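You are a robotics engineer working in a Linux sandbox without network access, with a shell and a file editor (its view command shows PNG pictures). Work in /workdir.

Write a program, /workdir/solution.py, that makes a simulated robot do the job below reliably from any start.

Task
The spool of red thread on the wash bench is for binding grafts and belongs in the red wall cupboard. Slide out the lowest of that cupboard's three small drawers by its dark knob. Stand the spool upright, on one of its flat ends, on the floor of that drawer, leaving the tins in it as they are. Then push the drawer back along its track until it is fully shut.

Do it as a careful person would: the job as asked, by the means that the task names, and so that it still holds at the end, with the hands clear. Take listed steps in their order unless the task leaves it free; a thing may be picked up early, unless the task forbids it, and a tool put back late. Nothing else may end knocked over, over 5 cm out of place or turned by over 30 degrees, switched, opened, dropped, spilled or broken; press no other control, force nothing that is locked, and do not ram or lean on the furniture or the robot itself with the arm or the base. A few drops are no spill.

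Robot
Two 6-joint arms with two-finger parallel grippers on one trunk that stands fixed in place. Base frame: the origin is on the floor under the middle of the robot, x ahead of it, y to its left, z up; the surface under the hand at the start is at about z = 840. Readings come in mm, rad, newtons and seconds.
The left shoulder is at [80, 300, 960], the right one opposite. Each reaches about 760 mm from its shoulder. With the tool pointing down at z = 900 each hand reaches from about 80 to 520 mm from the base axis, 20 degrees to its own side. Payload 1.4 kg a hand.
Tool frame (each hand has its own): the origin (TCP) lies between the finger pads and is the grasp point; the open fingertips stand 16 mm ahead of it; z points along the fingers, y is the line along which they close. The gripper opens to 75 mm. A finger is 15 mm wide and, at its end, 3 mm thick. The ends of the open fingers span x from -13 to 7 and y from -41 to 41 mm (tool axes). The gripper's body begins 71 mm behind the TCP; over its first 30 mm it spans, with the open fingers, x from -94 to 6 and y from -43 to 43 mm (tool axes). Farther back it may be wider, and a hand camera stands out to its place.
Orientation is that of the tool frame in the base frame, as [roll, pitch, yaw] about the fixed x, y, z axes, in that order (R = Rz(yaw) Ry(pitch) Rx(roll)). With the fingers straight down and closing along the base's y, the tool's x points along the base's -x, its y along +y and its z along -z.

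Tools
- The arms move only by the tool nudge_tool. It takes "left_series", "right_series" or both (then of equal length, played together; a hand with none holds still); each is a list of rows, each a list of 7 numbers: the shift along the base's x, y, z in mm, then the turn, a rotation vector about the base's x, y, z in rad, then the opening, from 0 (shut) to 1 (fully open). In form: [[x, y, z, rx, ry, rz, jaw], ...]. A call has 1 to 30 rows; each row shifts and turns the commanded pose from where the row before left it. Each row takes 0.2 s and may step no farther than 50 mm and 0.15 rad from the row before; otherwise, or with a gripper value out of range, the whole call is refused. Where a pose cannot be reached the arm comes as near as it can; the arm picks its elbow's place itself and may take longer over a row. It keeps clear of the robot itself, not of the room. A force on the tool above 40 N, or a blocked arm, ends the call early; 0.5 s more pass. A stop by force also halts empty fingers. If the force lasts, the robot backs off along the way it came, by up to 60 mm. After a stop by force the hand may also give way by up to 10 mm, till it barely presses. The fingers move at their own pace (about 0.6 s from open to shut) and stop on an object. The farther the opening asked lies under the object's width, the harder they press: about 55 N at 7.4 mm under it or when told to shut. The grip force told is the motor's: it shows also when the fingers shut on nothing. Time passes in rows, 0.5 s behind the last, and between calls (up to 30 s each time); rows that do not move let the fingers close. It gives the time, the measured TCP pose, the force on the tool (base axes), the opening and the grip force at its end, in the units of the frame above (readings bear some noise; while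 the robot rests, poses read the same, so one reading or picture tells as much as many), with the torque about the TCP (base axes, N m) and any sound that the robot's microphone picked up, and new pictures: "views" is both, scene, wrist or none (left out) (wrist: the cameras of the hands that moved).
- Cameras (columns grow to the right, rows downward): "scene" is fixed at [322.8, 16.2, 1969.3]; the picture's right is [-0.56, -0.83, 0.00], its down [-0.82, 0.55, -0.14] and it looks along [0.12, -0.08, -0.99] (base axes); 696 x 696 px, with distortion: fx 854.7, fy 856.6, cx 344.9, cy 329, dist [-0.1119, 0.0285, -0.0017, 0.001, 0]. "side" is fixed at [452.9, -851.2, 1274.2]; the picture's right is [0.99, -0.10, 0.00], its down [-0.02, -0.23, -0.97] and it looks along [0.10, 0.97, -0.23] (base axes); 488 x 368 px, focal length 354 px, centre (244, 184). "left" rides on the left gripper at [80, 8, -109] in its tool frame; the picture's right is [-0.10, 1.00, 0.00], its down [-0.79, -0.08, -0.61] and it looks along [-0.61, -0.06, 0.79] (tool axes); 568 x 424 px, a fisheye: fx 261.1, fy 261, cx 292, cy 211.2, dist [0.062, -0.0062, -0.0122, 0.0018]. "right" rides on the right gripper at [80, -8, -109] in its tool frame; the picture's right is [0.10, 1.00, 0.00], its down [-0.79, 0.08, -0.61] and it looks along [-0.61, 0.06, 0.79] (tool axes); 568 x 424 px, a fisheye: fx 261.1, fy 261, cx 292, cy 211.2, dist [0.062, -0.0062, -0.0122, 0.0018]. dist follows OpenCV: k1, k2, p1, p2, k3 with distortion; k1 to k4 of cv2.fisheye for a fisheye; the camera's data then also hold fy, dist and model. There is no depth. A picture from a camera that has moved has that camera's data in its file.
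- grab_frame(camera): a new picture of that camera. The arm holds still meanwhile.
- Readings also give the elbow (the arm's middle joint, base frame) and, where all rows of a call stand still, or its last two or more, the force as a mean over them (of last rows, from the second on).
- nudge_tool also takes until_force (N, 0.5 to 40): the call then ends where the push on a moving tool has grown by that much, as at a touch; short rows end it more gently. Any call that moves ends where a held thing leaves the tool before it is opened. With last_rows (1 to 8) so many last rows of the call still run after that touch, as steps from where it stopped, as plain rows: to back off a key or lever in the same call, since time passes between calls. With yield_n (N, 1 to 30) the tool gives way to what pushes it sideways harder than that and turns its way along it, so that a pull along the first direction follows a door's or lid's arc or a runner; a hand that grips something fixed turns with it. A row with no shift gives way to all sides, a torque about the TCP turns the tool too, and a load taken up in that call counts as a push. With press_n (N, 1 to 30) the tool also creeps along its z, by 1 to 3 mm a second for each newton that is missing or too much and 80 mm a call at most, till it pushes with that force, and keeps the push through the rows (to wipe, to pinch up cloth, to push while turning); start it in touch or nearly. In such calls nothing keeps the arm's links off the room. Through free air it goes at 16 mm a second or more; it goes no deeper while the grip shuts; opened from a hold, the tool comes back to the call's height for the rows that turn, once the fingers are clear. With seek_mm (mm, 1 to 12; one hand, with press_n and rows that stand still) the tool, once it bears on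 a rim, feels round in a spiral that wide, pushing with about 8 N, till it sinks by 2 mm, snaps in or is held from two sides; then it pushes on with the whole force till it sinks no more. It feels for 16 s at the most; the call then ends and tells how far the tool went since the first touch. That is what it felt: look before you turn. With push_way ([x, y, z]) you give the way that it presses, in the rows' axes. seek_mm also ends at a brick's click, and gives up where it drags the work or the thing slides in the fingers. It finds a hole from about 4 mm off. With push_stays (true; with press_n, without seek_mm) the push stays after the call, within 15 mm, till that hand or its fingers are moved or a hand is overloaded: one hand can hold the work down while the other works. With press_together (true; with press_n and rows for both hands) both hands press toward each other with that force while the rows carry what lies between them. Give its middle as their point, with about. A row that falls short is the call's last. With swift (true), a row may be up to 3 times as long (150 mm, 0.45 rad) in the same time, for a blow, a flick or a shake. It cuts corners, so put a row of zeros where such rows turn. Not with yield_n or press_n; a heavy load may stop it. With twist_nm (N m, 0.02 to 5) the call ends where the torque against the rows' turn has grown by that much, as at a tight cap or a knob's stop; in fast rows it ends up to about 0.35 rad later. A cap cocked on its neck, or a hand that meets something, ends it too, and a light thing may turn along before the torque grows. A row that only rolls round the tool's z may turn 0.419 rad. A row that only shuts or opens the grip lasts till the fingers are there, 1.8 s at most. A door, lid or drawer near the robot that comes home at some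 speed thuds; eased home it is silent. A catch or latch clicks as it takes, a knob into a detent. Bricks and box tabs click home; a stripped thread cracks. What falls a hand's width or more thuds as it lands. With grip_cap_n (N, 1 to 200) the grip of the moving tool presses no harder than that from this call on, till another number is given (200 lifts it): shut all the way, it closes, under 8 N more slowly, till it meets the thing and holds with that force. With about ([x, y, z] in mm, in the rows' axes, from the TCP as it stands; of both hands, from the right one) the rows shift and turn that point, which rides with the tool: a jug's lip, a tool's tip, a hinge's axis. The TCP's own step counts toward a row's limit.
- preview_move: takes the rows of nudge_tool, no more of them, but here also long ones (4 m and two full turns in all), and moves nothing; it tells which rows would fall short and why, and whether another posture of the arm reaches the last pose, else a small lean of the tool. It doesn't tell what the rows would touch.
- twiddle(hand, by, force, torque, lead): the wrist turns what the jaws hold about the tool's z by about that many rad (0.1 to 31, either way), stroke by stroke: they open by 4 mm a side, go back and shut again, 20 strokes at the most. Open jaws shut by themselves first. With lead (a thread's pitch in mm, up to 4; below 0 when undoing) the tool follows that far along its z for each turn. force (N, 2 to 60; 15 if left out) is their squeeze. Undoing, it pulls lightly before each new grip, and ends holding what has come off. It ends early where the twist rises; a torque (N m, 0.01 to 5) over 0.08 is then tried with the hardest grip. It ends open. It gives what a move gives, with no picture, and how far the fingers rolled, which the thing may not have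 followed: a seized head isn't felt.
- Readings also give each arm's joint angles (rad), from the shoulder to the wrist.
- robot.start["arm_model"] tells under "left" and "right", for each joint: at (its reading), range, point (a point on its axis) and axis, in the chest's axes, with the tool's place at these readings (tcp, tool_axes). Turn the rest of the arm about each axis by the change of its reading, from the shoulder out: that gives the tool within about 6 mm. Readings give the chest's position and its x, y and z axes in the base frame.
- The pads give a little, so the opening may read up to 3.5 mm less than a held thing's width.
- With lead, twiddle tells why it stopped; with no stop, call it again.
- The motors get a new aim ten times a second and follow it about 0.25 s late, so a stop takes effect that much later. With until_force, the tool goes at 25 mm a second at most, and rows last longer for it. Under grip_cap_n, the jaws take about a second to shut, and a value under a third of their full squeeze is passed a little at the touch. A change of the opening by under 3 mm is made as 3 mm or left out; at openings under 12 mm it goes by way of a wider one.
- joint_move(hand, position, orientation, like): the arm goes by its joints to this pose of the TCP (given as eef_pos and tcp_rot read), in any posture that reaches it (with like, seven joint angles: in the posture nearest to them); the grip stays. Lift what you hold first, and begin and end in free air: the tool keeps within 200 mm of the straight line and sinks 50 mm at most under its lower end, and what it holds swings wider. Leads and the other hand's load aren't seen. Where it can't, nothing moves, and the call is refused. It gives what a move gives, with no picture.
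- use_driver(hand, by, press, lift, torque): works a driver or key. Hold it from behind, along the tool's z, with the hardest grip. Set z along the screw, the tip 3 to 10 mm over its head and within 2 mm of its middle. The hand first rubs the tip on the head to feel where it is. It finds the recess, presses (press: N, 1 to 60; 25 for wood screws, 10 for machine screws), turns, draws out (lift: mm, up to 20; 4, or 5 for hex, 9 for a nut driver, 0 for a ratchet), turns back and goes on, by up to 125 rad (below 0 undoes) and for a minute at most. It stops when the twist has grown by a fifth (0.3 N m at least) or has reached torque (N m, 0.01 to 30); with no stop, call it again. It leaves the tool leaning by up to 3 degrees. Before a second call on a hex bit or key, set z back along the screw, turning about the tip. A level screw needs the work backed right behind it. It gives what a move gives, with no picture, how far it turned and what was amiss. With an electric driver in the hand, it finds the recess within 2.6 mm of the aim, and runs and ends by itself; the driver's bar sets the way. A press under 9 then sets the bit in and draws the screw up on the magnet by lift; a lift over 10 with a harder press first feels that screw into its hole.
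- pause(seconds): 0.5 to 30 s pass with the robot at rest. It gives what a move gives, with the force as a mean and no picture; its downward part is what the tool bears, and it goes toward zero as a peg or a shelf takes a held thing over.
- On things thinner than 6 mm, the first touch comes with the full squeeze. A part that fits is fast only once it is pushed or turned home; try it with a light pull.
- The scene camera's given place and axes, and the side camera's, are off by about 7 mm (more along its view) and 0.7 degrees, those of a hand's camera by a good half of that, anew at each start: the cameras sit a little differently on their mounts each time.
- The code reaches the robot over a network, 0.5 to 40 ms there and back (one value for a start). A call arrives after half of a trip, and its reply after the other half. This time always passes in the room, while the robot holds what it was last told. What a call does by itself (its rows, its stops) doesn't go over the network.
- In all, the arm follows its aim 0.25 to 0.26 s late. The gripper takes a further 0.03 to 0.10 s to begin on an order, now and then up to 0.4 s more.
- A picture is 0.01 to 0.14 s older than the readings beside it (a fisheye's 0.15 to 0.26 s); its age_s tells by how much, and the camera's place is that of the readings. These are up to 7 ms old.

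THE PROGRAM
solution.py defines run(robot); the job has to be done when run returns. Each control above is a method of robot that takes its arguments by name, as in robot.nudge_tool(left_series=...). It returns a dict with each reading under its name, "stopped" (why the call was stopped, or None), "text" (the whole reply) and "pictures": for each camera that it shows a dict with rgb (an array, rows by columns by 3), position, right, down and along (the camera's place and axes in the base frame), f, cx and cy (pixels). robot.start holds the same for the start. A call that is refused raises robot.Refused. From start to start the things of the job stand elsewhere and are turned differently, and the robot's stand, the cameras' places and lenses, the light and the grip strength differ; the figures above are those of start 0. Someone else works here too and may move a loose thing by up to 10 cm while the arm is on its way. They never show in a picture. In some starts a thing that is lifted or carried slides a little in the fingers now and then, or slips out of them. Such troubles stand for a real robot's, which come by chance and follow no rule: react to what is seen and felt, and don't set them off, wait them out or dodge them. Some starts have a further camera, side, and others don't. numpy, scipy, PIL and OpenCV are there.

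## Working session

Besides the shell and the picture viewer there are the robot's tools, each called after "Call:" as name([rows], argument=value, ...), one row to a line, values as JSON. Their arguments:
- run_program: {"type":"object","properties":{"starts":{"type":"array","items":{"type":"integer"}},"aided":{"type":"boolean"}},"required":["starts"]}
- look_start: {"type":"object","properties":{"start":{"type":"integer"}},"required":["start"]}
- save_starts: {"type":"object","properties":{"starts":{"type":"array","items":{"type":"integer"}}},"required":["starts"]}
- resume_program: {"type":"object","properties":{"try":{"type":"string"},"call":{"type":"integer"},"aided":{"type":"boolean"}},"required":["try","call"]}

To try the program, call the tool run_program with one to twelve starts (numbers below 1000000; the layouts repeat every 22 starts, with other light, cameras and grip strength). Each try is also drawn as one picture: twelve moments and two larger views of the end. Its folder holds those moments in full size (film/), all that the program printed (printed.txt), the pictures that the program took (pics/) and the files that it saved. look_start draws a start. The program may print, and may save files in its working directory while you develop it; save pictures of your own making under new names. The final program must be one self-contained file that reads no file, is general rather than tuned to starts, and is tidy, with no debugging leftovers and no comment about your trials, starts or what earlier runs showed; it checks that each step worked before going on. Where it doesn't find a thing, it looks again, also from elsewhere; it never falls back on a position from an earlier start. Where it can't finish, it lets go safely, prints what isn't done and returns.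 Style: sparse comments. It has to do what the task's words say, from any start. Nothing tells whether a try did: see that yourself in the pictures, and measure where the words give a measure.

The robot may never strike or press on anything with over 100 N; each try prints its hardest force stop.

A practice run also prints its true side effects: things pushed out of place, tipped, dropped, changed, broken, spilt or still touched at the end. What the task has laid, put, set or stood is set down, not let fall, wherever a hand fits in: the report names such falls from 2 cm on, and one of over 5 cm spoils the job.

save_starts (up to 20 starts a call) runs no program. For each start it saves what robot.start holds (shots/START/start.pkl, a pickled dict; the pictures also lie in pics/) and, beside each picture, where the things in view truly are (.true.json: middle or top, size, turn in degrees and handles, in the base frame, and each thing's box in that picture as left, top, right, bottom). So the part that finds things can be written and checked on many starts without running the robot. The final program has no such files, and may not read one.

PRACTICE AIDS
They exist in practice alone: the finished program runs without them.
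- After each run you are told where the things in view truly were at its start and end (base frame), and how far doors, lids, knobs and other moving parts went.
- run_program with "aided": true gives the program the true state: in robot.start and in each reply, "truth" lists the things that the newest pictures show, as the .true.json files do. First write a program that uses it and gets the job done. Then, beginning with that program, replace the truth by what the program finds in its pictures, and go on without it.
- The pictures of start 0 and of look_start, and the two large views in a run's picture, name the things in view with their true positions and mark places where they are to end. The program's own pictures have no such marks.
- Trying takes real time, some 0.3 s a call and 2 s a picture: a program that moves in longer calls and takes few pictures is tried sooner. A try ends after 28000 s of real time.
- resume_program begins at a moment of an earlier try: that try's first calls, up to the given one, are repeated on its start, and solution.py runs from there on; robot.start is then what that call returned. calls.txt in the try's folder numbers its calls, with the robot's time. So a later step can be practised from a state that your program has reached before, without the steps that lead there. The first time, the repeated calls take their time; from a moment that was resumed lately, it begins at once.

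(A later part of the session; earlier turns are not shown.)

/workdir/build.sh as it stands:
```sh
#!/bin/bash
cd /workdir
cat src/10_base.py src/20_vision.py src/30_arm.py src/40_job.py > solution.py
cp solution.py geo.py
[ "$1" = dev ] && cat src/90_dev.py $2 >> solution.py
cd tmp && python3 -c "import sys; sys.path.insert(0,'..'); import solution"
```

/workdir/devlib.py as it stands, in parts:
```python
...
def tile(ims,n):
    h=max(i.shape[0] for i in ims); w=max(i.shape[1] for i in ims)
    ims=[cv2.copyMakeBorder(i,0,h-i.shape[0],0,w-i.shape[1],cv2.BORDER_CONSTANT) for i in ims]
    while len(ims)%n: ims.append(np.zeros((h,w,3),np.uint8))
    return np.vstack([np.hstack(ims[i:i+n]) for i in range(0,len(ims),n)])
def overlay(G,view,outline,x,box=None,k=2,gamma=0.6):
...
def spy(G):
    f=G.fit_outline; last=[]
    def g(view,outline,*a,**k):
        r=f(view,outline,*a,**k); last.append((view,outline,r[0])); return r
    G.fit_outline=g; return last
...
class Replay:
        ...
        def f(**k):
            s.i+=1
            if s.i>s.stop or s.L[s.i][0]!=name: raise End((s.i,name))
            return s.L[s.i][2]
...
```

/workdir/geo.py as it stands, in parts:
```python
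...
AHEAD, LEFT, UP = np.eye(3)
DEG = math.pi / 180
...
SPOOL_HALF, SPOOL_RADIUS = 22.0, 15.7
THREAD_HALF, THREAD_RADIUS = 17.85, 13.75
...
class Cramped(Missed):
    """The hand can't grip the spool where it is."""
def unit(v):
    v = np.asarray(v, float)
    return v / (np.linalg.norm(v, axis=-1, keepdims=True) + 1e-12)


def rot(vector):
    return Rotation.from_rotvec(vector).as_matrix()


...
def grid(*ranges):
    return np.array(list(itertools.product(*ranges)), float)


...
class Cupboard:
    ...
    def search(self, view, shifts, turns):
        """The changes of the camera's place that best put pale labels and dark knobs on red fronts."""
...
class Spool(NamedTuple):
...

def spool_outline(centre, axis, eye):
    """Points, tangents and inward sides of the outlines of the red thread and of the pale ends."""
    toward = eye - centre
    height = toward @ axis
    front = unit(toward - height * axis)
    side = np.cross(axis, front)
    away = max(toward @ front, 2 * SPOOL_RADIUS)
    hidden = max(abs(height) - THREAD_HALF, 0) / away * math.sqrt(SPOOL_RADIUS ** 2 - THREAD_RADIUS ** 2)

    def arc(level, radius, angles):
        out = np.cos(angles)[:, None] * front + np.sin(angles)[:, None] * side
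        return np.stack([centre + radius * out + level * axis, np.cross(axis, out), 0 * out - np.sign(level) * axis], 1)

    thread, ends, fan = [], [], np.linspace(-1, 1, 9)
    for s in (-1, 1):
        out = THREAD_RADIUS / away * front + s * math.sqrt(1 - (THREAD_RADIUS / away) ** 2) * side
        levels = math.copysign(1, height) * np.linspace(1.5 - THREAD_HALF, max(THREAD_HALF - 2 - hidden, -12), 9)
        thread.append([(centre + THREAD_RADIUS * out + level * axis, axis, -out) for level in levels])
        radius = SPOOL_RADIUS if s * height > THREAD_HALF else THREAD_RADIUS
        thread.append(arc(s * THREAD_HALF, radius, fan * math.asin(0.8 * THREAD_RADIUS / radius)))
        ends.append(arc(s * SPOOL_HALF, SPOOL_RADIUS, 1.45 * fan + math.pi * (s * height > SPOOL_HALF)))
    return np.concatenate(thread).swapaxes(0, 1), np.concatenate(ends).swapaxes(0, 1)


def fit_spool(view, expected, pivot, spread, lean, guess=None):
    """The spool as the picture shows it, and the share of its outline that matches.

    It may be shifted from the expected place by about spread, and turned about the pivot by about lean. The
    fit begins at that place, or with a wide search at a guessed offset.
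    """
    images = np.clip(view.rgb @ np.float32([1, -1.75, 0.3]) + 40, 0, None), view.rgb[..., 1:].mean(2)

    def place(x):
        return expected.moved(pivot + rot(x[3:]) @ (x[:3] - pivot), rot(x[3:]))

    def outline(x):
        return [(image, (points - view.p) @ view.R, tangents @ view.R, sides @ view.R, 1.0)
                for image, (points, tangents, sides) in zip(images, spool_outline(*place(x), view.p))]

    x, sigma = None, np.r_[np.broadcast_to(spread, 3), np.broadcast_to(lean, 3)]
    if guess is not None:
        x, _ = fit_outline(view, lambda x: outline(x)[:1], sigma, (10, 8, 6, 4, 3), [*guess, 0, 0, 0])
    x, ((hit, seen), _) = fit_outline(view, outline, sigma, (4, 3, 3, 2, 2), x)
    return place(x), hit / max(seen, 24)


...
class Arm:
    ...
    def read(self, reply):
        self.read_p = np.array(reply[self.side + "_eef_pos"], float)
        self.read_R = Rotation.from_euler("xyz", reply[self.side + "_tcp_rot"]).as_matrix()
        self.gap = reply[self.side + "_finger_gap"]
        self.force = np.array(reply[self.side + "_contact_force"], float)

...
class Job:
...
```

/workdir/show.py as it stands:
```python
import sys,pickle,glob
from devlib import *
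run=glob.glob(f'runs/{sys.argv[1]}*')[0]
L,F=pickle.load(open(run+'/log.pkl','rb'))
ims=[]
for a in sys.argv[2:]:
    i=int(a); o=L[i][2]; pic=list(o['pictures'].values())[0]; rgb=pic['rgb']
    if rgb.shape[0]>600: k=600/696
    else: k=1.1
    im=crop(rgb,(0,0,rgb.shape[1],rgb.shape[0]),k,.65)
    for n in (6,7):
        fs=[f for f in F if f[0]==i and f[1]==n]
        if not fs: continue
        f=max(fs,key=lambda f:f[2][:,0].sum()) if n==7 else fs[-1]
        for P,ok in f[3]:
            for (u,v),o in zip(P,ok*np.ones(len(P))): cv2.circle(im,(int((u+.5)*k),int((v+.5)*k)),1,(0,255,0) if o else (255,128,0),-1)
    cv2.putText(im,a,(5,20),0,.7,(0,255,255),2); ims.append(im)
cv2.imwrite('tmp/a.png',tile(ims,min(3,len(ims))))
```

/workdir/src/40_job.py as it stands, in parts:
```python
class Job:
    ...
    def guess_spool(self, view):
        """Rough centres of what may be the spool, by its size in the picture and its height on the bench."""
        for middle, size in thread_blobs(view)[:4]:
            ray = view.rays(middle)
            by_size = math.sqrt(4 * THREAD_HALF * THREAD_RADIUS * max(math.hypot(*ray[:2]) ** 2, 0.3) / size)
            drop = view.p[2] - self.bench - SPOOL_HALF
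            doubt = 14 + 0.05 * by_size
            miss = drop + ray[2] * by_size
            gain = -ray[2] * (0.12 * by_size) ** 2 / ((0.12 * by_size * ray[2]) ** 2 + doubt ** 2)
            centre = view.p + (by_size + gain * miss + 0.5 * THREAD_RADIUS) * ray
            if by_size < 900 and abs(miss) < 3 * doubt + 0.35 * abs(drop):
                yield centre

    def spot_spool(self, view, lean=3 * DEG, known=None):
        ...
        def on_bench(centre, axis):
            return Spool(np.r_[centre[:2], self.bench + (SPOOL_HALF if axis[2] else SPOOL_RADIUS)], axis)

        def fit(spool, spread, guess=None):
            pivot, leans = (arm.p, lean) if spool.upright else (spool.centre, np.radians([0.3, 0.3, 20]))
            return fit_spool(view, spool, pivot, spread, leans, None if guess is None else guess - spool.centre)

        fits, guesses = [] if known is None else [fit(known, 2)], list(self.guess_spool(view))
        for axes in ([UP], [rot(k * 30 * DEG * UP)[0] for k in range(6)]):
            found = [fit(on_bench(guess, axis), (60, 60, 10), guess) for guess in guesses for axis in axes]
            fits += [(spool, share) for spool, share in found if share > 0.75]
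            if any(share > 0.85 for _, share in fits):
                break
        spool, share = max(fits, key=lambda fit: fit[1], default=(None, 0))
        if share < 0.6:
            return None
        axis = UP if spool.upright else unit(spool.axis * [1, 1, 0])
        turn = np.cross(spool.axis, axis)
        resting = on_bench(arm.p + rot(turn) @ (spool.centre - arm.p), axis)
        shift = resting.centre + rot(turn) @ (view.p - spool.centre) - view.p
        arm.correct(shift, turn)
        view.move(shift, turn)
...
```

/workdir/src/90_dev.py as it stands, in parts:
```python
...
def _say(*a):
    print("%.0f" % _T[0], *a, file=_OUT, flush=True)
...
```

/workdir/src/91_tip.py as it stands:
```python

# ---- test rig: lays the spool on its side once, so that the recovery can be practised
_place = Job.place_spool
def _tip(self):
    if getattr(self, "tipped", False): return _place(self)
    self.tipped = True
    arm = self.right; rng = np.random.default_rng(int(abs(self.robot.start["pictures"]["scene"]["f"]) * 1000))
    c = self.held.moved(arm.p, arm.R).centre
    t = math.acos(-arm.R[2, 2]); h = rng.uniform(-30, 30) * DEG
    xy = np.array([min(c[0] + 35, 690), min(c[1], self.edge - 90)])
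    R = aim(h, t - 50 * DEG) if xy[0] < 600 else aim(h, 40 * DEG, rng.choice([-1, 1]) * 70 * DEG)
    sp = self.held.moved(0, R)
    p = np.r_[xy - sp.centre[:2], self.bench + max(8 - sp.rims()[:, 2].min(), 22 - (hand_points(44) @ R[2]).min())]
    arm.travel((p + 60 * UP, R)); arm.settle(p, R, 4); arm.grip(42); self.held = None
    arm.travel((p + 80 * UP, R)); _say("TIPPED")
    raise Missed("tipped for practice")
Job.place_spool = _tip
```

```bash
cd /workdir
cat > ev.py <<'E'
import sys,glob,re
t=open(glob.glob(f'runs/{sys.argv[1]}')[0]+'/dev.txt').read().split('\n')
lo,hi=float(sys.argv[2]),float(sys.argv[3]); skip=sys.argv[4] if len(sys.argv)>4 else 'plan_descent|step|fit_spool|best_fit| r \d+ p'
for l in t:
    if l and l[0].isdigit() and lo<=float(l.split()[0])<=hi and not re.search(skip,l):
        l=re.sub(r' +',' ',l).replace('.0,',',').replace("grab_frame {'camera': ",'').replace('right bias','b')
        print(re.sub(r'mount.*|\[158.*','',l)[:150])
E
python3 ev.py 021_start303 58 135; grep -c . runs/021_start303/dev.txt; python3 ev.py 021_start0 60 125
```

```text
62 #35 'right'} [([750, -241, 862.0], 0)] 
62 spot_spool -> ([ 748.2 -245.4 861.7], [0. 0. 1.]) b [ 0. 0. -16.5] twist [-2. 4.8 -0. ] 
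62 plan_grip -> (R(h-20 t59 r0), [[ 0.2 -0.1 17.1] [ -5.6 2. 47.1] [-31.9 -18.4 72.1]]) 
70 #39 'right'} [([750, -241, 862.0], 0)] 
70 spot_spool -> ([ 753.7 -245.6 861.7], [0. 0. 1.]) b [ 0. 0. -18.1] twist [-2.3 5.1 -0. ] 
71 #41 'right'} [([750, -241, 862.0], 0)] 
71 spot_spool -> ([ 755.4 -246.9 861.7], [0. 0. 1.]) b [ 0. 0. -19.5] twist [-2.2 5.5 -0. ] 
73 #44 'right'} [([750, -241, 862.0], 0)] 
73 spot_spool -> ([ 757.2 -250.6 861.7], [0. 0. 1.]) b [ 0. 0. -19.7] twist [-2.2 5.5 -0. ] 
76 #47 'right'} [([750, -241, 862.0], 0)] 
76 spot_spool -> ([ 757. -251.5 861.7], [0. 0. 1.]) b [ 0. -0. -20.1] twist [-2.1 5.5 -0. ] 
77 #49 'right'} [([750, -241, 862.0], 0)] 
77 spot_spool -> ([ 756.7 -251.5 861.7], [0. 0. 1.]) b [ 0. 0. -19.9] twist [-2.1 5.5 -0. ] 
77 close_in -> ([ 756.7 -251.5 861.7], [0. 0. 1.]) 
84 #54 'right'} [([718, -261, 916.0], 0)] 
84 check_hold -> None [15.1 0.1 7. ] axis tilt 59.4 roll 0.1
94 TIPPED
94 RAISED Missed tipped for practice
100 #61 'right'} [([680, -234, 862.0], 0)] 
103 #63 'right'} [([680, -234, 862.0], 0)] 
103 spot_spool -> ([ 680.4 -233.3 861.7], [0. 0. 1.]) b [ 0. 0. -9.] twist [-1.5 4.6 0. ] 
105 #65 'right'} [([680, -234, 862.0], 0)] 
105 spot_spool -> ([ 681.5 -234.8 861.7], [0. 0. 1.]) b [ 0. 0. -5.9] twist [-2.4 5. -0. ] 
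105 plan_grip -> (R(h-10 t60 r0), [[ -3.4 0.6 21.5] [ -9.6 1.7 51.5] [-37.2 -23.4 76.5]]) 
110 #67 'right'} [([680, -234, 862.0], 0)] 
110 spot_spool -> ([ 677.1 -233.2 861.7], [0. 0. 1.]) b [ 0. 0. -16.] twist [-2.3 3.9 -0. ] 
110 plan_grip -> (R(h-10 t60 r0), [[ -3.4 0.6 21.5] [-10.6 1.9 51.5] [-38.2 -23.3 76.5]]) 
116 #70 'right'} [([680, -234, 862.0], 0)] 
116 spot_spool -> ([ 676.4 -232.5 861.7], [0. 0. 1.]) b [ 0. 0. -16.1] twist [-2.3 4.2 -0. ] 
119 #73 'right'} [([680, -234, 862.0], 0)] 
119 spot_spool -> ([ 676.5 -232.6 861.7], [0. 0. 1.]) b [ 0. 0. -16.4] twist [-2.3 4.2 -0. ] 
120 #75 'right'} [([680, -234, 862.0], 0)] 
120 spot_spool -> ([ 676.6 -232.8 861.7], [0. 0. 1.]) b [ 0. 0. -16.1] twist [-2.3 4.2 -0. ] 
120 close_in -> ([ 676.6 -232.8 861.7], [0. 0. 1.]) 
127 #80 'right'} [([641, -252, 912.0], 1)] 
127 check_hold -> None [18.6 0.1 12.3] axis tilt 59.7 roll 0.5
332
63 #38 'right'} [([549, -297, 862.0], 0)] 
63 spot_spool -> ([ 550.5 -295.6 862. ], [0. 0. 1.]) b [ 0. -0. 0.4] twist [-1.6 -0.2 0. ] 
65 #41 'right'} [([549, -297, 862.0], 0)] 
65 spot_spool -> ([ 550.1 -295.5 862. ], [0. 0. 1.]) b [ 0. -0. 0.4] twist [-1.6 -0.2 0. ] 
67 #43 'right'} [([549, -297, 862.0], 0)] 
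67 spot_spool -> ([ 550.2 -295.1 862. ], [0. 0. 1.]) b [ 0. -0. 0.5] twist [-1.5 -0.1 0. ] 
67 close_in -> ([ 550.2 -295.1 862. ], [0. 0. 1.]) 
73 #48 'right'} [([515, -327, 921.0], 1)] 
73 check_hold -> None [14.1 -0.3 8.6] axis tilt 51.8 roll 0.3
87 TIPPED
87 RAISED Missed tipped for practice
91 #61 'right'} [([567, -334, 855.0], 90)] 
93 #63 'right'} [([567, -334, 855.0], 90)] 
93 spot_spool -> ([ 568.2 -334.9 855.7], [ 1. 0.2 -0. ]) b [ 0. -0. 1.2] twist [-1.5 -0.2 0. ] 
96 #65 'right'} [([567, -334, 855.0], 90)] 
96 spot_spool -> ([ 566.8 -342.8 855.7], [1. 0.2 0. ]) b [ 0. -0. 0.8] twist [-1.5 -0.2 0. ] 
96 plan_grip -> (R(h8 t47 r0), [[-14. -2.3 6.2] [-23.5 -3.6 36.2] [-51.3 -23.7 61.2]]) 
100 #67 'right'} [([567, -334, 855.0], 90)] 
100 spot_spool -> None b [ 0. -0. 0.8] twist [-1.5 -0.2 0. ] 
100 RAISED Missed the spool did not stay in its place
103 #70 'right'} [([567, -334, 855.0], 90)] 
106 #72 'right'} [([567, -334, 855.0], 90)] 
106 spot_spool -> ([ 568.1 -334. 855.7], [ 1. 0.2 -0. ]) b [ 0. -0. 1.5] twist [-1.5 -0.3 0. ] 
109 #74 'right'} [([567, -334, 855.0], 90)] 
109 spot_spool -> ([ 567.7 -342.4 855.7], [ 1. 0.2 -0. ]) b [ 0. -0. 1.] twist [-1.5 -0.3 0. ] 
109 plan_grip -> (R(h8 t47 r0), [[-14. -2.3 6.2] [-23.5 -3.7 36.2] [-51.2 -24. 61.2]]) 
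112 #76 'right'} [([567, -334, 855.0], 90)] 
112 spot_spool -> None b [ 0. -0. 1.] twist [-1.5 -0.3 0. ] 
112 RAISED Missed the spool did not stay in its place
115 #79 'right'} [([567, -334, 855.0], 90)] 
118 #81 'right'} [([567, -334, 855.0], 90)] 
118 spot_spool -> ([ 568.1 -333.9 855.7], [ 1. 0.2 -0. ]) b [ 0. -0. 0.7] twist [-1.5 -0.3 0. ] 
121 #83 'right'} [([567, -334, 855.0], 90)] 
121 spot_spool -> ([ 567.3 -342.4 855.7], [ 1. 0.2 -0. ]) b [ 0. -0. 0.6] twist [-1.5 -0.3 0. ] 
121 plan_grip -> (R(h10 t47 r0), [[-13.9 -2.5 6.2] [-23.4 -4.2 36.2] [-51. -25.4 61.2]]) 
124 #85 'right'} [([567, -334, 855.0], 90)] 
124 spot_spool -> None b [ 0. -0. 0.6] twist [-1.5 -0.3 0. ] 
124 RAISED Missed the spool did not stay in its place/workdir/ev.py:3: SyntaxWarning: invalid escape sequence '\d'
  lo,hi=float(sys.argv[2]),float(sys.argv[3]); skip=sys.argv[4] if len(sys.argv)>4 else 'plan_descent|step|fit_spool|best_fit| r \d+ p'
/workdir/ev.py:3: SyntaxWarning: invalid escape sequence '\d'
  lo,hi=float(sys.argv[2]),float(sys.argv[3]); skip=sys.argv[4] if len(sys.argv)>4 else 'plan_descent|step|fit_spool|best_fit| r \d+ p'
```

```bash
cd /workdir && sed -i "s/else 'plan_descent/else r'plan_descent/" ev.py && python3 ev.py 021_start4 84 135 | cut -c1-120; python3 show.py 021_start0 65 67 && cp tmp/a.png tmp/b.png && grep -n "grab_frame" runs/021_start4/dev.txt | sed -n '13,18p' | cut -c1-40
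```

```text
89 TIPPED
89 RAISED Missed tipped for practice
94 #65 'right'} [([703, -308, 855.0], 90)] 
97 #67 'right'} [([703, -308, 855.0], 90)] 
97 spot_spool -> ([ 704.7 -311.8 855.5], [-0.6 -0.8 0. ]) b [0. 0. 5.1] twist [-3.4 2.2 -0. ] 
97 plan_grip -> (R(h34 t47 r0), [[-10.1 -9.8 6.2] [-15.4 -13.3 36.2] [-38.6 -29. 61.2]]) 
101 #69 'right'} [([703, -308, 855.0], 90)] 
101 spot_spool -> None b [0. 0. 5.1] twist [-3.4 2.2 -0. ] 
101 RAISED Missed the spool did not stay in its place
106 #72 'right'} [([703, -308, 855.0], 90)] 
109 #74 'right'} [([703, -308, 855.0], 90)] 
109 spot_spool -> ([ 706.5 -311.3 855.5], [-0.6 -0.8 0. ]) b [0. 0. 6.2] twist [-3.3 2.1 -0. ] 
109 plan_grip -> (R(h34 t49 r0), [[-10.2 -10. 6. ] [-15.2 -13.3 36. ] [-38.4 -29. 61. ]]) 
113 #76 'right'} [([703, -308, 855.0], 90)] 
113 spot_spool -> None b [0. 0. 6.2] twist [-3.3 2.1 -0. ] 
113 RAISED Missed the spool did not stay in its place
118 #79 'right'} [([703, -308, 855.0], 90)] 
121 #81 'right'} [([703, -308, 855.0], 90)] 
121 spot_spool -> ([ 704.4 -311.5 855.5], [-0.6 -0.8 0. ]) b [0. 0. 4.6] twist [-3.2 2.1 -0. ] 
121 plan_grip -> (R(h34 t47 r0), [[-10.1 -9.8 6.2] [-15.4 -13.4 36.2] [-38.6 -29. 61.2]]) 
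124 #83 'right'} [([703, -308, 855.0], 90)] 
124 spot_spool -> None b [0. 0. 4.6] twist [-3.2 2.1 -0. ] 
124 RAISED Missed the spool did not stay in its place
130 #86 'right'} [([703, -308, 855.0], 90)] 
132 #88 'right'} [([703, -308, 855.0], 90)] 
132 spot_spool -> ([ 702.2 -311.3 855.5], [-0.7 -0.8 0. ]) b [0. 0. 3.5] twist [-3.2 2. -0. ] 
132 plan_grip -> (R(h36 t47 r0), [[-10.1 -9.8 6.2] [-15.3 -13.7 36.2] [-38. -30.1 61.2]]) 
85:68   #46 grab_frame {'camera': 'right
93:71   #49 grab_frame {'camera': 'right
99:72   #51 grab_frame {'camera': 'right
111:78   #56 grab_frame {'camera': 'righ
130:94   #65 grab_frame {'camera': 'righ
132:97   #67 grab_frame {'camera': 'righ
```

View /workdir/tmp/b.png

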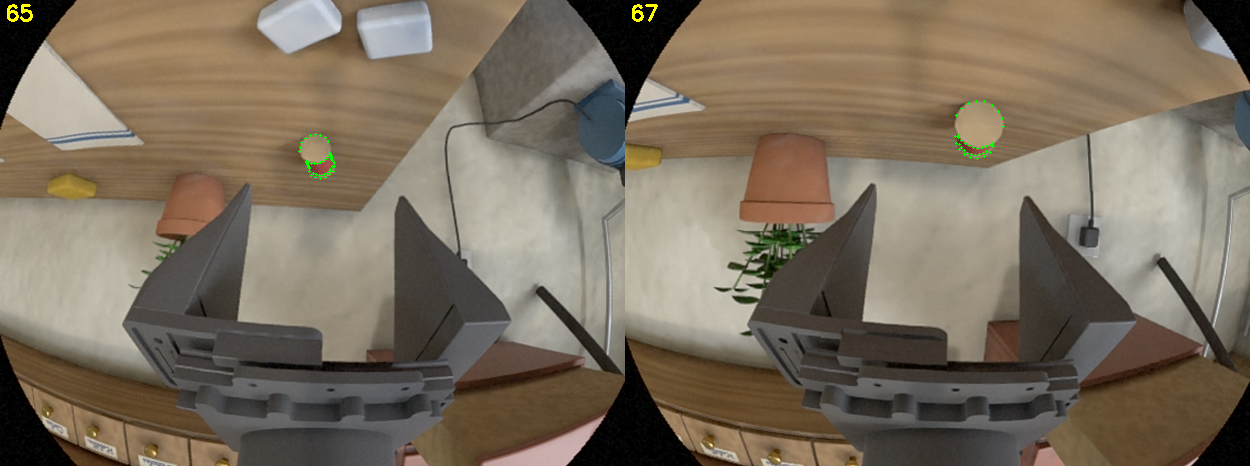

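```bash
cd /workdir && python3 - <<'E'
p='src/20_vision.py'; s=open(p).read()
old=s[s.index('def spool_outline'):s.index('def fit_spool')]
new='''def spool_outline(centre, axis, eye):
    """Points, tangents, inward sides and visibility of the outlines of the red thread and of the pale ends."""
    toward = eye - centre
    axis = axis * math.copysign(1, toward @ axis)
    height = toward @ axis
    front = unit(toward - height * axis)
    side = np.cross(axis, front)
    away = max(toward @ front, 1.2 * SPOOL_RADIUS)
    hidden = max(height - THREAD_HALF, 0) / away * math.sqrt(SPOOL_RADIUS ** 2 - THREAD_RADIUS ** 2)

    def arc(level, radius, angles):
        out = np.cos(angles)[:, None] * front + np.sin(angles)[:, None] * side
        return np.stack([centre + radius * out + level * axis, np.cross(axis, out), 0 * out - np.sign(level) * axis], 1)

    def with_visibility(marks):
        points, tangents, sides = np.concatenate(marks).swapaxes(0, 1)
        level = (points - centre) @ axis
        share = np.clip(THREAD_HALF - level, 0, None) / np.maximum(height - level, 1e-6)
        at_flange = points + share[:, None] * (eye - points) - centre - THREAD_HALF * axis
        return points, tangents, sides, (share < 0.001) | (np.linalg.norm(at_flange, axis=1) > SPOOL_RADIUS)

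    thread, ends, fan = [], [], np.linspace(-1, 1, 9)
    for s in (-1, 1):
        out = THREAD_RADIUS / away * front + s * math.sqrt(1 - (THREAD_RADIUS / away) ** 2) * side
        levels = np.linspace(1.5 - THREAD_HALF, max(THREAD_HALF - 2 - hidden, -12), 9)
        thread.append([(centre + THREAD_RADIUS * out + level * axis, axis, -out) for level in levels])
        radius = SPOOL_RADIUS if s * height > THREAD_HALF else THREAD_RADIUS
        thread.append(arc(s * THREAD_HALF, radius, fan * math.asin(0.8 * THREAD_RADIUS / radius)))
        ends.append(arc(s * SPOOL_HALF, SPOOL_RADIUS, 1.45 * fan + math.pi * (s * height > SPOOL_HALF)))
    return with_visibility(thread), with_visibility(ends)


'''
s=s.replace(old,new)
s=s.replace('''        return [(image, (points - view.p) @ view.R, tangents @ view.R, sides @ view.R, 1.0)
                for image, (points, tangents, sides) in zip(images, spool_outline(*place(x), view.p))]''','''        return [(image, (points - view.p) @ view.R, tangents @ view.R, sides @ view.R, visible)
                for image, (points, tangents, sides, visible) in zip(images, spool_outline(*place(x), view.p))]''')
s=s.replace('hit / max(seen, 24)','hit / max(seen, 20)')
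open(p,'w').write(s)
E
cp geo.py old/geo_prev.py; ./build.sh dev src/91_tip.py; cat > t_lie.py <<'E'
import geo as G, sys
from geo import *
from devlib import *
np.set_printoptions(precision=1, suppress=True, linewidth=200)
exec(open('src/91_tip.py').read().replace('_say("TIPPED")','pass'))
for run,stop in (('021_start0',67),('021_start4',69)):
    r=Replay(run,stop); f=G.fit_spool; fo=G.fit_outline; last=[0]
    def go(*a,**k):
        o=fo(*a,**k); last[0]=o[1]; return o
    def g(*a,**k):
        o=f(*a,**k)
        if r.i>=stop-4 and o[1]>0.4: print(run,r.i,o[0].centre,o[0].axis*57.3,round(o[1],2),last[0].ravel())
        return o
    G.fit_spool=g; G.fit_outline=go
    try: Job(r).run()
    except End as e: print('end',e)
    G.fit_spool=f; G.fit_outline=fo
E
python3 t_lie.py
```

```text
021_start0 63 [ 568.  -334.9  855. ] [56.3 10.6 -0.1] 1.0 [36.  36.  15.8 18. ]
021_start0 63 [ 574.9 -327.3  850.8] [ 54.  -19.2   0. ] 0.52 [18.6 36.   3.8 18. ]
021_start0 63 [ 568.  -334.9  855. ] [-56.3 -10.6   0.1] 1.0 [36.  36.  15.8 18. ]
021_start0 65 [ 657.9 -339.4  846.1] [ 2.8  0.1 57.2] 0.42 [15.3 36.   0.  18. ]
021_start0 65 [ 566.8 -342.8  856.2] [56.4 10.   0. ] 0.86 [31. 36. 15. 18.]
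021_start0 65 [ 588.2 -332.7  849.7] [ 37.6 -43.3   0. ] 0.55 [19.7 36.   1.3 18. ]
021_start0 65 [ 631.6 -346.9  833.1] [-32.7 -47.1  -0. ] 0.53 [19.2 36.   9.9 18. ]
021_start0 65 [ 609.8 -347.4  841.1] [-41.8 -39.2  -0. ] 0.65 [23.5 36.   9.8 18. ]
021_start0 65 [ 566.8 -342.8  856.2] [-56.4 -10.   -0. ] 0.86 [31.  36.  15.7 18. ]
021_start0 67 [ 567.7 -338.5  854.4] [56.3 10.4 -0. ] 0.8 [24.  30.  14.7 18. ]
end (68, 'nudge_tool')
021_start4 67 [ 697.1 -304.4  861.3] [ 0.7 -2.3 57.2] 0.49 [17.8 36.   3.  18. ]
021_start4 67 [ 685.9 -305.9  855.6] [55.9 12.6 -0. ] 0.49 [17.6 36.   5.  18. ]
021_start4 67 [ 671.9 -300.   862.2] [ 54.4 -18.1   0. ] 0.51 [18.4 36.   0.1 18. ]
021_start4 67 [ 701.5 -298.2  851.8] [ 31.8 -47.6  -0. ] 0.41 [14.9 36.   3.1 18. ]
021_start4 67 [ 705.1 -311.9  848.4] [-36.7 -44.    0.1] 0.99 [35.6 36.  10.3 18. ]
021_start4 67 [ 704.8 -311.9  848.5] [-36.9 -43.9   0.1] 0.99 [35.7 36.  10.4 18. ]
021_start4 67 [ 704.6 -311.9  848.6] [-36.9 -43.8   0.1] 0.99 [35.7 36.  10.4 18. ]
021_start4 69 [ 705.2 -310.2  858.4] [-31.2 -48.1  -0. ] 0.53 [19. 36.  5. 18.]
021_start4 69 [ 761.1 -254.2  845.6] [ 0.8  4.3 57.1] 0.42 [15.  36.   0.5 18. ]
021_start4 69 [ 758.8 -241.2  842.7] [57.1 -4.8  0. ] 0.48 [17.2 36.   2.1 18. ]
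021_start4 69 [ 734.9 -275.3  846.5] [-52.4 -23.1  -0. ] 0.44 [16.  36.   1.7 18. ]
end (70, 'nudge_tool')
```

```bash
cd /workdir && cat > t_lie2.py <<'E'
import geo as G, sys
from geo import *
from devlib import *
np.set_printoptions(precision=1, suppress=True, linewidth=200)
exec(open('src/91_tip.py').read().replace('_say("TIPPED")','pass'))
r=Replay('021_start4',69); last=spy(G); f=G.fit_spool; ims=[]
def g(*a,**k):
    n=len(last); o=f(*a,**k)
    if r.i==69 and not ims:
        v,ol,x=last[-1]; print(a[1],o); ims.extend([overlay(G,v,ol,0*x,(250,60,450,220),3),overlay(G,v,ol,x,(250,60,450,220),3)])
    return o
G.fit_spool=g
try: Job(r).run()
except End: pass
cv2.imwrite('tmp/a.png',tile(ims,2))
E
python3 t_lie2.py
```

```text
Spool(centre=array([ 704.7, -311.8,  855.5]), axis=array([-0.6, -0.8,  0. ])) (Spool(centre=array([ 705.2, -310.2,  858.4]), axis=array([-0.5, -0.8, -0. ])), np.float64(0.5285397635565864))
```

View /workdir/tmp/a.png

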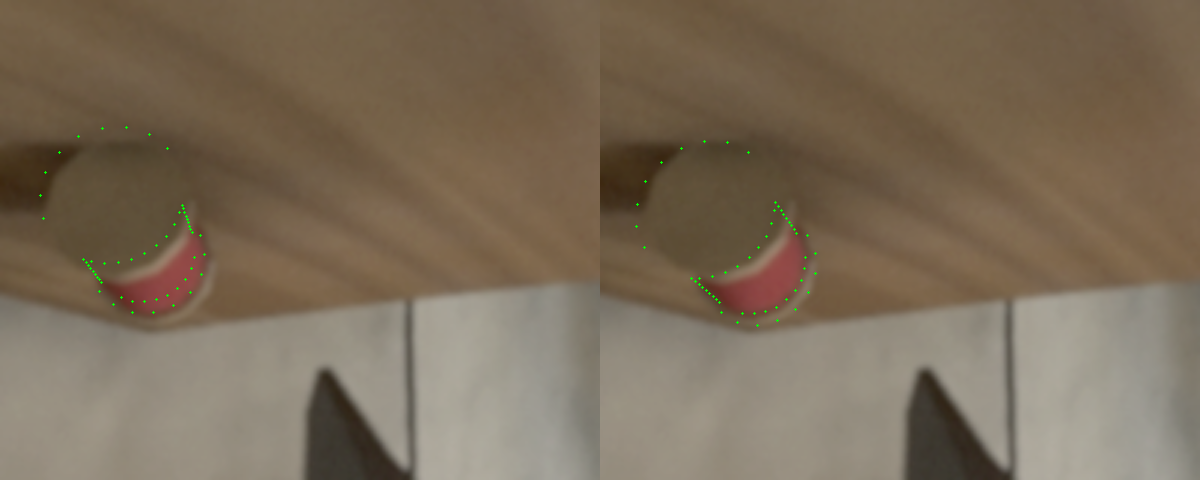

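```bash
cd /workdir && python3 - <<'E'
p='src/40_job.py'; s=open(p).read()
old=s[s.index('        def fit(spool, spread, guess=None):'):s.index('        spool, share = max(fits, key=lambda fit: fit[1], default')]
new='''        def fit(spool, spread, turn, guess):
            pivot, leans = (arm.p, lean) if spool.upright else (spool.centre, np.radians([0.3, 0.3, turn]))
            return fit_spool(view, spool, pivot, spread, leans, guess)

        fits, guesses = [], list(self.guess_spool(view))
        if known is not None:
            fits = [fit(known, 2, 3, guess) for guess in ([None] if known.upright else grid((0,), (0,), (0, -4, 4)))]
        for axes in ([UP], [rot(k * 30 * DEG * UP)[0] for k in range(6)]):
            for guess, axis in itertools.product(guesses, axes):
                expected = on_bench(guess, axis)
                spool, share = fit(expected, (60, 60, 10), 20, guess - expected.centre)
                if share > 0.75:
                    fits.append((spool, share))
            if known is not None or any(share > 0.85 for _, share in fits):
                break
'''
s=s.replace(old,new)
s=s.replace('3 * doubt + 0.35 * abs(drop)','3 * doubt + 0.5 * abs(drop)')
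open(p,'w').write(s)
E
cat >> src/91_tip.py <<'E'
_ci = Job.close_in
def _cramp(self, spool, clutter):
    if spool.centre[0] > 740 and not getattr(self, "tipped", False):
        self.tipped = True; raise Cramped("for practice")
    return _ci(self, spool, clutter)
Job.close_in = _cramp
E
./build.sh dev src/91_tip.py; python3 t_lie.py | grep -v " 6[35] \|start4 67"
```

```text
021_start0 67 [ 568.  -338.3  854.3] [56.3 10.7 -0.1] 0.66 [19.7 30.  15.  18. ]
021_start0 67 [ 568.  -338.3  854.3] [56.3 10.7 -0.1] 0.66 [19.7 30.  15.  18. ]
021_start0 67 [ 568.  -338.3  854.3] [56.3 10.7 -0.1] 0.66 [19.7 30.  15.  18. ]
end (68, 'nudge_tool')
021_start4 69 [ 703.  -309.6  858.8] [-37.2 -43.6   0.1] 0.83 [29.9 36.   5.4 18. ]
021_start4 69 [ 703.  -309.6  858.8] [-37.2 -43.6   0.1] 0.83 [29.9 36.   5.4 18. ]
021_start4 69 [ 703.  -309.6  858.8] [-37.2 -43.6   0.1] 0.83 [29.9 36.   5.4 18. ]
021_start4 69 [ 761.1 -254.2  845.6] [ 0.8  4.3 57.1] 0.42 [15.  36.   0.5 18. ]
end (70, 'nudge_tool')
```

Call:
run_program(starts=[13,0,4], aided=true)

```text
start 13: the program ran to its end; ended at 231 s after 140 calls; force stops 0; side effects: none; picture: runs/022_start13/film.png
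truly, at the start (base frame, mm): grafting drawer middle [692.0, -30.0, 1158.0], slid to 0.0 (shut 0.0, open 158.0); thread spool middle [779.0, -279.0, 862.0], turned -111.0 degrees; soap tablet middle [545.0, -300.0, 849.0], turned -90.0 degrees; soap tablet middle [545.0, -355.0, 849.0], turned -78.0 degrees; well pump switch middle [476.0, 325.0, 752.0], turned to -30.0 degrees (shut -30.0, open 30.0); priming cock middle [515.0, 432.0, 830.0], turned to -0.0 degrees (shut 0.0, open 90.0); soap tablet middle [615.0, -300.0, 849.0], turned -66.0 degrees; soap tablet middle [615.0, -355.0, 849.0], turned -54.0 degrees; peg drawer middle [523.0, -456.0, 702.0], slid to 0.0 (shut 0.0, open 360.0); dish cloth middle [440.0, -616.0, 841.0], its own corners [[308.0, -544.0, 841.0], [309.0, -548.0, 843.0], [569.0, -548.0, 843.0], [570.0, -547.0, 841.0]], 53% lying open; pot of basil middle [710.0, -521.0, 965.0], turned -90.0 degrees; hand pump lever middle [170.0, 636.0, 993.0], turned to -0.0 degrees (shut 0.0, open 35.0); suction valve middle [335.0, 600.0, 580.0], turned to 90.0 degrees (shut 0.0, open 90.0)
truly, at the end (base frame, mm): grafting drawer middle [692.0, -30.0, 1158.0], slid to 0.0 (shut 0.0, open 158.0); thread spool middle [721.0, -126.0, 1161.0], turned -98.0 degrees; soap tablet middle [545.0, -355.0, 849.0], turned -78.0 degrees; soap tablet middle [545.0, -300.0, 849.0], turned -90.0 degrees; soap tablet middle [615.0, -355.0, 849.0], turned -54.0 degrees; soap tablet middle [615.0, -300.0, 849.0], turned -66.0 degrees; dish cloth middle [440.0, -616.0, 841.0], its own corners [[308.0, -544.0, 841.0], [309.0, -548.0, 843.0], [569.0, -548.0, 843.0], [570.0, -547.0, 841.0]], 53% lying open; priming cock middle [515.0, 432.0, 830.0], turned to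 -0.0 degrees (shut 0.0, open 90.0); well pump switch middle [476.0, 325.0, 752.0], turned to -30.0 degrees (shut -30.0, open 30.0); peg drawer middle [523.0, -456.0, 702.0], slid to 0.0 (shut 0.0, open 360.0); pot of basil middle [710.0, -521.0, 965.0], turned -90.0 degrees; plant tag drawer middle [692.0, -30.0, 1247.0], slid to 0.0 (shut 0.0, open 158.0); button drawer middle [736.0, -333.0, 1276.0], slid to 0.0 (shut 0.0, open 115.0); elastic drawer middle [736.0, -448.0, 1276.0], slid to 0.0 (shut 0.0, open 115.0); raffia drawer middle [692.0, -30.0, 1335.0], slid to 0.0 (shut 0.0, open 158.0)
truly, parts that move: grafting drawer slides from 0 (shut) to 158 (open) mm: 0 at the start, 0 to 158.4 on the way, 0 at the end; well pump switch turns from -30 (shut) to 30 (open) degrees: -30 at the start, -30 to -30 on the way, -30 at the end; priming cock turns from 0 (shut) to 90 (open) degrees: -0 at the start, -0 to -0 on the way, -0 at the end; peg drawer slides from 0 (shut) to 360 (open) mm: 0 at the start, 0 to 0 on the way, 0 at the end; hand pump lever turns from 0 (shut) to 35 (open) degrees: -0 at the start, -0 to -0 on the way, -0 at the end; suction valve turns from 0 (shut) to 90 (open) degrees: 90 at the start, 90 to 90 on the way, 90 at the end; plant tag drawer slides from 0 (shut) to 158 (open) mm: 0 at the start, 0 to 0 on the way, 0 at the end; button drawer slides from 0 (shut) to 115 (open) mm: 0 at the start, 0 to 0 on the way, 0 at the end
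Done: the spool stands in the drawer, and that is shut.

start 0: the program ran to its end; ended at 395 s after 274 calls; force stops 0; side effects: thread spool tipped; picture: runs/022_start0/film.png
truly, at the start (base frame, mm): grafting drawer middle [692.0, -30.0, 1158.0], slid to 0.0 (shut 0.0, open 158.0); thread spool middle [549.0, -297.0, 862.0], turned 16.0 degrees; soap tablet middle [393.0, -300.0, 849.0], turned -66.0 degrees; soap tablet middle [393.0, -355.0, 849.0], turned -54.0 degrees; soap tablet middle [323.0, -300.0, 849.0], turned -90.0 degrees; soap tablet middle [323.0, -355.0, 849.0], turned -78.0 degrees; well pump switch middle [476.0, 325.0, 752.0], turned to -30.0 degrees (shut -30.0, open 30.0); priming cock middle [515.0, 432.0, 830.0], turned to -0.0 degrees (shut 0.0, open 90.0); peg drawer middle [523.0, -456.0, 702.0], slid to 0.0 (shut 0.0, open 360.0); dish cloth middle [440.0, -616.0, 841.0], its own corners [[308.0, -544.0, 841.0], [309.0, -548.0, 843.0], [569.0, -548.0, 843.0], [570.0, -547.0, 841.0]], 53% lying open; pot of basil middle [710.0, -521.0, 965.0], turned -90.0 degrees; suction valve middle [335.0, 600.0, 580.0], turned to 90.0 degrees (shut 0.0, open 90.0)
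truly, at the end (base frame, mm): grafting drawer middle [692.0, -30.0, 1158.0], slid to -0.0 (shut 0.0, open 158.0); thread spool middle [510.0, -371.0, 855.0], turned -12.0 degrees; soap tablet middle [323.0, -300.0, 849.0], turned -90.0 degrees; soap tablet middle [393.0, -300.0, 849.0], turned -66.0 degrees; soap tablet middle [323.0, -355.0, 849.0], turned -78.0 degrees; soap tablet middle [387.0, -347.0, 849.0], turned -43.0 degrees; dish cloth middle [442.0, -615.0, 841.0], its own corners [[312.0, -542.0, 841.0], [313.0, -546.0, 843.0], [569.0, -548.0, 843.0], [570.0, -547.0, 841.0]], 54% lying open; peg drawer middle [523.0, -456.0, 702.0], slid to 0.0 (shut 0.0, open 360.0); well pump switch middle [476.0, 325.0, 752.0], turned to -30.0 degrees (shut -30.0, open 30.0); plant tag drawer middle [692.0, -30.0, 1247.0], slid to 0.0 (shut 0.0, open 158.0); pot of basil middle [710.0, -521.0, 965.0], turned -90.0 degrees; raffia drawer middle [692.0, -30.0, 1335.0], slid to 0.0 (shut 0.0, open 158.0)
truly, parts that move: grafting drawer slides from 0 (shut) to 158 (open) mm: 0 at the start, 0 to 158.4 on the way, -0 at the end; well pump switch turns from -30 (shut) to 30 (open) degrees: -30 at the start, -30 to -30 on the way, -30 at the end; priming cock turns from 0 (shut) to 90 (open) degrees: -0 at the start, -0 to -0 on the way, -0 at the end; peg drawer slides from 0 (shut) to 360 (open) mm: 0 at the start, 0 to 0 on the way, 0 at the end; suction valve turns from 0 (shut) to 90 (open) degrees: 90 at the start, 90 to 90 on the way, 90 at the end; plant tag drawer slides from 0 (shut) to 158 (open) mm: 0 at the start, 0 to 0 on the way, 0 at the end; button drawer slides from 0 (shut) to 115 (open) mm: 0 at the start, 0 to 0 on the way, 0 at the end; elastic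 drawer slides from 0 (shut) to 115 (open) mm: 0 at the start, 0 to 0 on the way, 0 at the end
Not done: the spool does not stand in the drawer (the spool did not stay in its place)

start 4: the program ran to its end; ended at 258 s after 191 calls; force stops 0; side effects: thread spool tipped; soap tablet was pushed out of place; soap tablet was pushed out of place; picture: runs/022_start4/film.png
truly, at the start (base frame, mm): grafting drawer middle [692.0, 20.0, 1158.0], slid to 0.0 (shut 0.0, open 158.0); thread spool middle [679.0, -305.0, 862.0], turned -140.0 degrees; soap tablet middle [420.0, -305.0, 849.0], turned -78.0 degrees; soap tablet middle [420.0, -250.0, 849.0], turned -90.0 degrees; soap tablet middle [490.0, -305.0, 849.0], turned -54.0 degrees; soap tablet middle [490.0, -250.0, 849.0], turned -66.0 degrees; well pump switch middle [476.0, 375.0, 752.0], turned to -30.0 degrees (shut -30.0, open 30.0); priming cock middle [515.0, 482.0, 830.0], turned to -0.0 degrees (shut 0.0, open 90.0); peg drawer middle [523.0, -406.0, 702.0], slid to 0.0 (shut 0.0, open 360.0); dish cloth middle [440.0, -566.0, 841.0], its own corners [[308.0, -494.0, 841.0], [309.0, -498.0, 843.0], [569.0, -498.0, 843.0], [570.0, -497.0, 841.0]], 53% lying open; pot of basil middle [710.0, -471.0, 965.0], turned -90.0 degrees
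truly, at the end (base frame, mm): grafting drawer middle [692.0, 20.0, 1158.0], slid to -0.0 (shut 0.0, open 158.0); thread spool middle [569.0, -392.0, 855.0], turned -88.0 degrees; soap tablet middle [401.0, -313.0, 849.0], turned -119.0 degrees; soap tablet middle [420.0, -250.0, 849.0], turned -90.0 degrees; soap tablet middle [465.0, -336.0, 849.0], turned 10.0 degrees; soap tablet middle [489.0, -250.0, 849.0], turned -68.0 degrees; dish cloth middle [440.0, -566.0, 841.0], its own corners [[308.0, -494.0, 841.0], [309.0, -498.0, 843.0], [569.0, -498.0, 843.0], [570.0, -497.0, 841.0]], 53% lying open; peg drawer middle [523.0, -406.0, 702.0], slid to 0.0 (shut 0.0, open 360.0); pot of basil middle [715.0, -474.0, 970.0], turned -90.0 degrees; plant tag drawer middle [692.0, 20.0, 1247.0], slid to 0.0 (shut 0.0, open 158.0); well pump switch middle [476.0, 375.0, 752.0], turned to -30.0 degrees (shut -30.0, open 30.0); priming cock middle [515.0, 482.0, 830.0], turned to -0.0 degrees (shut 0.0, open 90.0); raffia drawer middle [692.0, 20.0, 1335.0], slid to 0.0 (shut 0.0, open 158.0)
truly, parts that move: grafting drawer slides from 0 (shut) to 158 (open) mm: 0 at the start, 0 to 158.4 on the way, -0 at the end; well pump switch turns from -30 (shut) to 30 (open) degrees: -30 at the start, -30 to -30 on the way, -30 at the end; priming cock turns from 0 (shut) to 90 (open) degrees: -0 at the start, -0 to -0 on the way, -0 at the end; peg drawer slides from 0 (shut) to 360 (open) mm: 0 at the start, 0 to 0 on the way, 0 at the end; plant tag drawer slides from 0 (shut) to 158 (open) mm: 0 at the start, 0 to 0 on the way, 0 at the end; raffia drawer slides from 0 (shut) to 158 (open) mm: 0 at the start, 0 to 0 on the way, 0 at the end; button drawer slides from 0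 (shut) to 115 (open) mm: 0 at the start, 0 to 0 on the way, 0 at the end; elastic drawer slides from 0 (shut) to 115 (open) mm: 0 at the start, 0 to 0 on the way, 0 at the end
Not done: the spool does not stand in the drawer (the spool was not found on the bench)
```

```bash
cd /workdir; python3 ev.py 022_start13 50 125 'plan_descent|step|fit_spool|best_fit' | cut -c1-125 | head -60
```

```text
50 #25 l 5 p [398.7, -29.7, 1136.3] F [1.1, 0.7, -3.0] gap 55.9 []
50 #26 'left'} [([779, -279, 862.0], 0)] 
50 register -> True left bias [-8. -2.5 17.4] twist [-4.6 -2.6 0.3] 
53 #27 l 14 p [400.7, 201.3, 1075.6] F [2.1, -1, 1.5] gap 55.9 []
53 #28 'scene'} [([779, -279, 862.0], 0)] 
53 survey -> None -92.5
54 #29 r 2 p [399.3, -328.9, 1028.8] F [1.9, 1.2, 1.5] gap 75.1 []
55 #30 r 2 p [399.3, -328.9, 1028.8] F [2.9, 0.2, 0.6] gap 75.1 []
55 #31 'right'} [([779, -279, 862.0], 0)] 
59 #32 r 12 p [588.5, -314.9, 968.4] F [-6.6, -1, -2.2] gap 75.1 []
59 #33 'right'} [([779, -279, 862.0], 0)] 
59 spot_spool -> ([ 779.2 -274.9 862.1], [0. 0. 1.]) b [ 0. 0. -0.3] twist [-0. 2.1 0. ] 
59 RAISED Cramped for practice
65 #34 r 30 p [721.7, -281.1, 961.3] F [-2.9, 0.1, 1.8] gap 0.0 []
68 #35 r 9 p [736.7, -273.9, 959.1] F [-4.1, 0.5, 1.8] gap 0.0 []
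69 #36 r 2 p [737.5, -273.9, 948.2] F [-5.7, -0.9, 2.1] gap 0.0 []
70 #37 r 2 p [738.2, -274.2, 949.7] F [-2, -0.3, 1.1] gap 0.0 []
70 #38 'right'} [([779, -279, 862.0], 0)] 
70 spot_spool -> ([ 777.2 -280.9 862.1], [0. 0. 1.]) b [ 0. 0. -8.8] twist [0.2 1.6 0. ] 
71 #39 r 5 p [772.5, -281.1, 929.9] F [-6.3, 0, 1.6] gap 0.0 []
72 #40 r 2 p [772.3, -280.9, 926.8] F [-6.4, -0.2, 0.7] gap 0.0 []
72 #41 'right'} [([779, -279, 862.0], 0)] 
72 spot_spool -> ([ 775.9 -282.4 862.1], [0. 0. 1.]) b [ 0. 0. -9.6] twist [0.2 1.8 0. ] 
73 #42 r 2 p [772, -281.8, 923.1] F [0.9, 0.6, 2.0] gap 0.0 []
74 #43 r 2 p [771.6, -282.4, 916.5] F [0.9, 0.7, 1.4] gap 0.0 []
74 #44 'right'} [([779, -279, 862.0], 0)] 
74 spot_spool -> ([ 775.8 -282.3 862.1], [0. 0. 1.]) b [ 0. 0. -9.7] twist [-0.1 1.9 -0. ] 
76 #45 r 8 p [771, -282.9, 905.2] F [-2.3, 0.4, 2.0] gap 0.0 []
78 #46 r 3 p [771.2, -282.8, 905.2] F [0.1, -0.2, 2.5] gap 0.0 []
79 #47 r 3 p [770.6, -282.8, 903.0] F [-0.1, -0.3, 1.6] gap 0.0 []
80 #48 r 3 p [770.8, -283, 900.9] F [-0.8, 0, 1.8] gap 0.0 []
81 #49 r 3 p [770.6, -283.2, 899.5] F [-1.1, 0.5, 1.9] gap 0.0 []
82 #50 r 3 p [770.9, -283, 898.7] F [-1.7, 1, 2.7] gap 0.0 []
83 #51 r 3 p [771.2, -283.1, 898.5] F [-4.1, 0.3, 3.0] gap 0.0 []
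83 lower -> None miss [ 1.1 -0.8 -2.3] [-0.3 -0.7 -0. ]
87 #52 r 15 p [730, -284.8, 896.6] F [4.5, 0.1, -0.7] gap 0.0 []
87 draw_nearer -> None 
89 #53 r 7 p [725.6, -286.8, 902.3] F [4.9, -0.7, -3.7] gap 0.0 []
90 #54 r 4 p [725.5, -286.1, 912.6] F [2.8, 0, -1.9] gap 0.0 []
91 #55 r 3 p [725.6, -285.7, 919.1] F [4.4, 0, -2.1] gap 0.0 []
92 #56 r 4 p [723, -285, 954.3] F [-0.3, -0.8, -2.5] gap 0.0 []
98 #57 r 27 p [401.3, -329.4, 1037.4] F [1.4, -0.3, -0.6] gap 0.0 []
100 #58 r 2 p [400.3, -329.8, 1037.5] F [2.9, 0.5, -0.1] gap 75.1 []
100 #59 'right'} [([777, -281, 862.0], 0)] 
103 #60 r 12 p [591.2, -316.5, 978.6] F [-0.9, -0.3, 0.5] gap 75.1 []
103 #61 'right'} [([777, -281, 862.0], 0)] 
103 spot_spool -> ([ 771.8 -277.9 862.1], [0. 0. 1.]) b [ 0. 0. -1.1] twist [0.7 3. 0. ] 
103 plan_grip -> (R(h2 t56 r0), [[ -6. -0.2 26.3] [-12.2 -0.4 56.3] [-40.2 -31.4 81.3]]) 
109 #62 r 9 p [731.3, -310.8, 953.4] F [0.2, -0.6, 1.8] gap 75.1 []
109 #63 'right'} [([777, -281, 862.0], 0)] 
109 spot_spool -> ([ 773.4 -281.4 862.1], [0. 0. 1.]) b [ 0. 0. -6.] twist [0.6 3.1 0. ] 
109 plan_grip -> (R(h2 t56 r0), [[ -6. -0.2 26.3] [-12.5 -0.4 56.3] [-40.5 -31.4 81.3]]) 
114 #64 r 7 p [761.7, -282.8, 931.8] F [-7.7, -1.2, -1.1] gap 75.1 []
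114 #65 r 2 p [761.4, -283.6, 920.4] F [2.1, -0.2, 0.9] gap 75.1 []
115 #66 r 2 p [760.5, -282.3, 916.3] F [3.6, 0.1, -0.1] gap 75.1 []
116 #67 r 2 p [760.4, -281.5, 924.0] F [-2.3, -0.7, -1.2] gap 75.1 []
116 #68 'right'} [([777, -281, 862.0], 0)] 
116 spot_spool -> ([ 779.1 -284. 862.1], [0. 0. 1.]) b [ 0. 0. -10.6] twist [0.5 3.1 0. ] 
116 plan_grip -> (R(h-14 t62 r0), [[ -5.4 1.3 23.5] [-10.7 2.7 53.5] [-37.9 -20.5 78.5]]) 
122 #69 r 13 p [766.6, -281.2, 923.3] F [-1.4, -0.3, -0.7] gap 75.1 []
```

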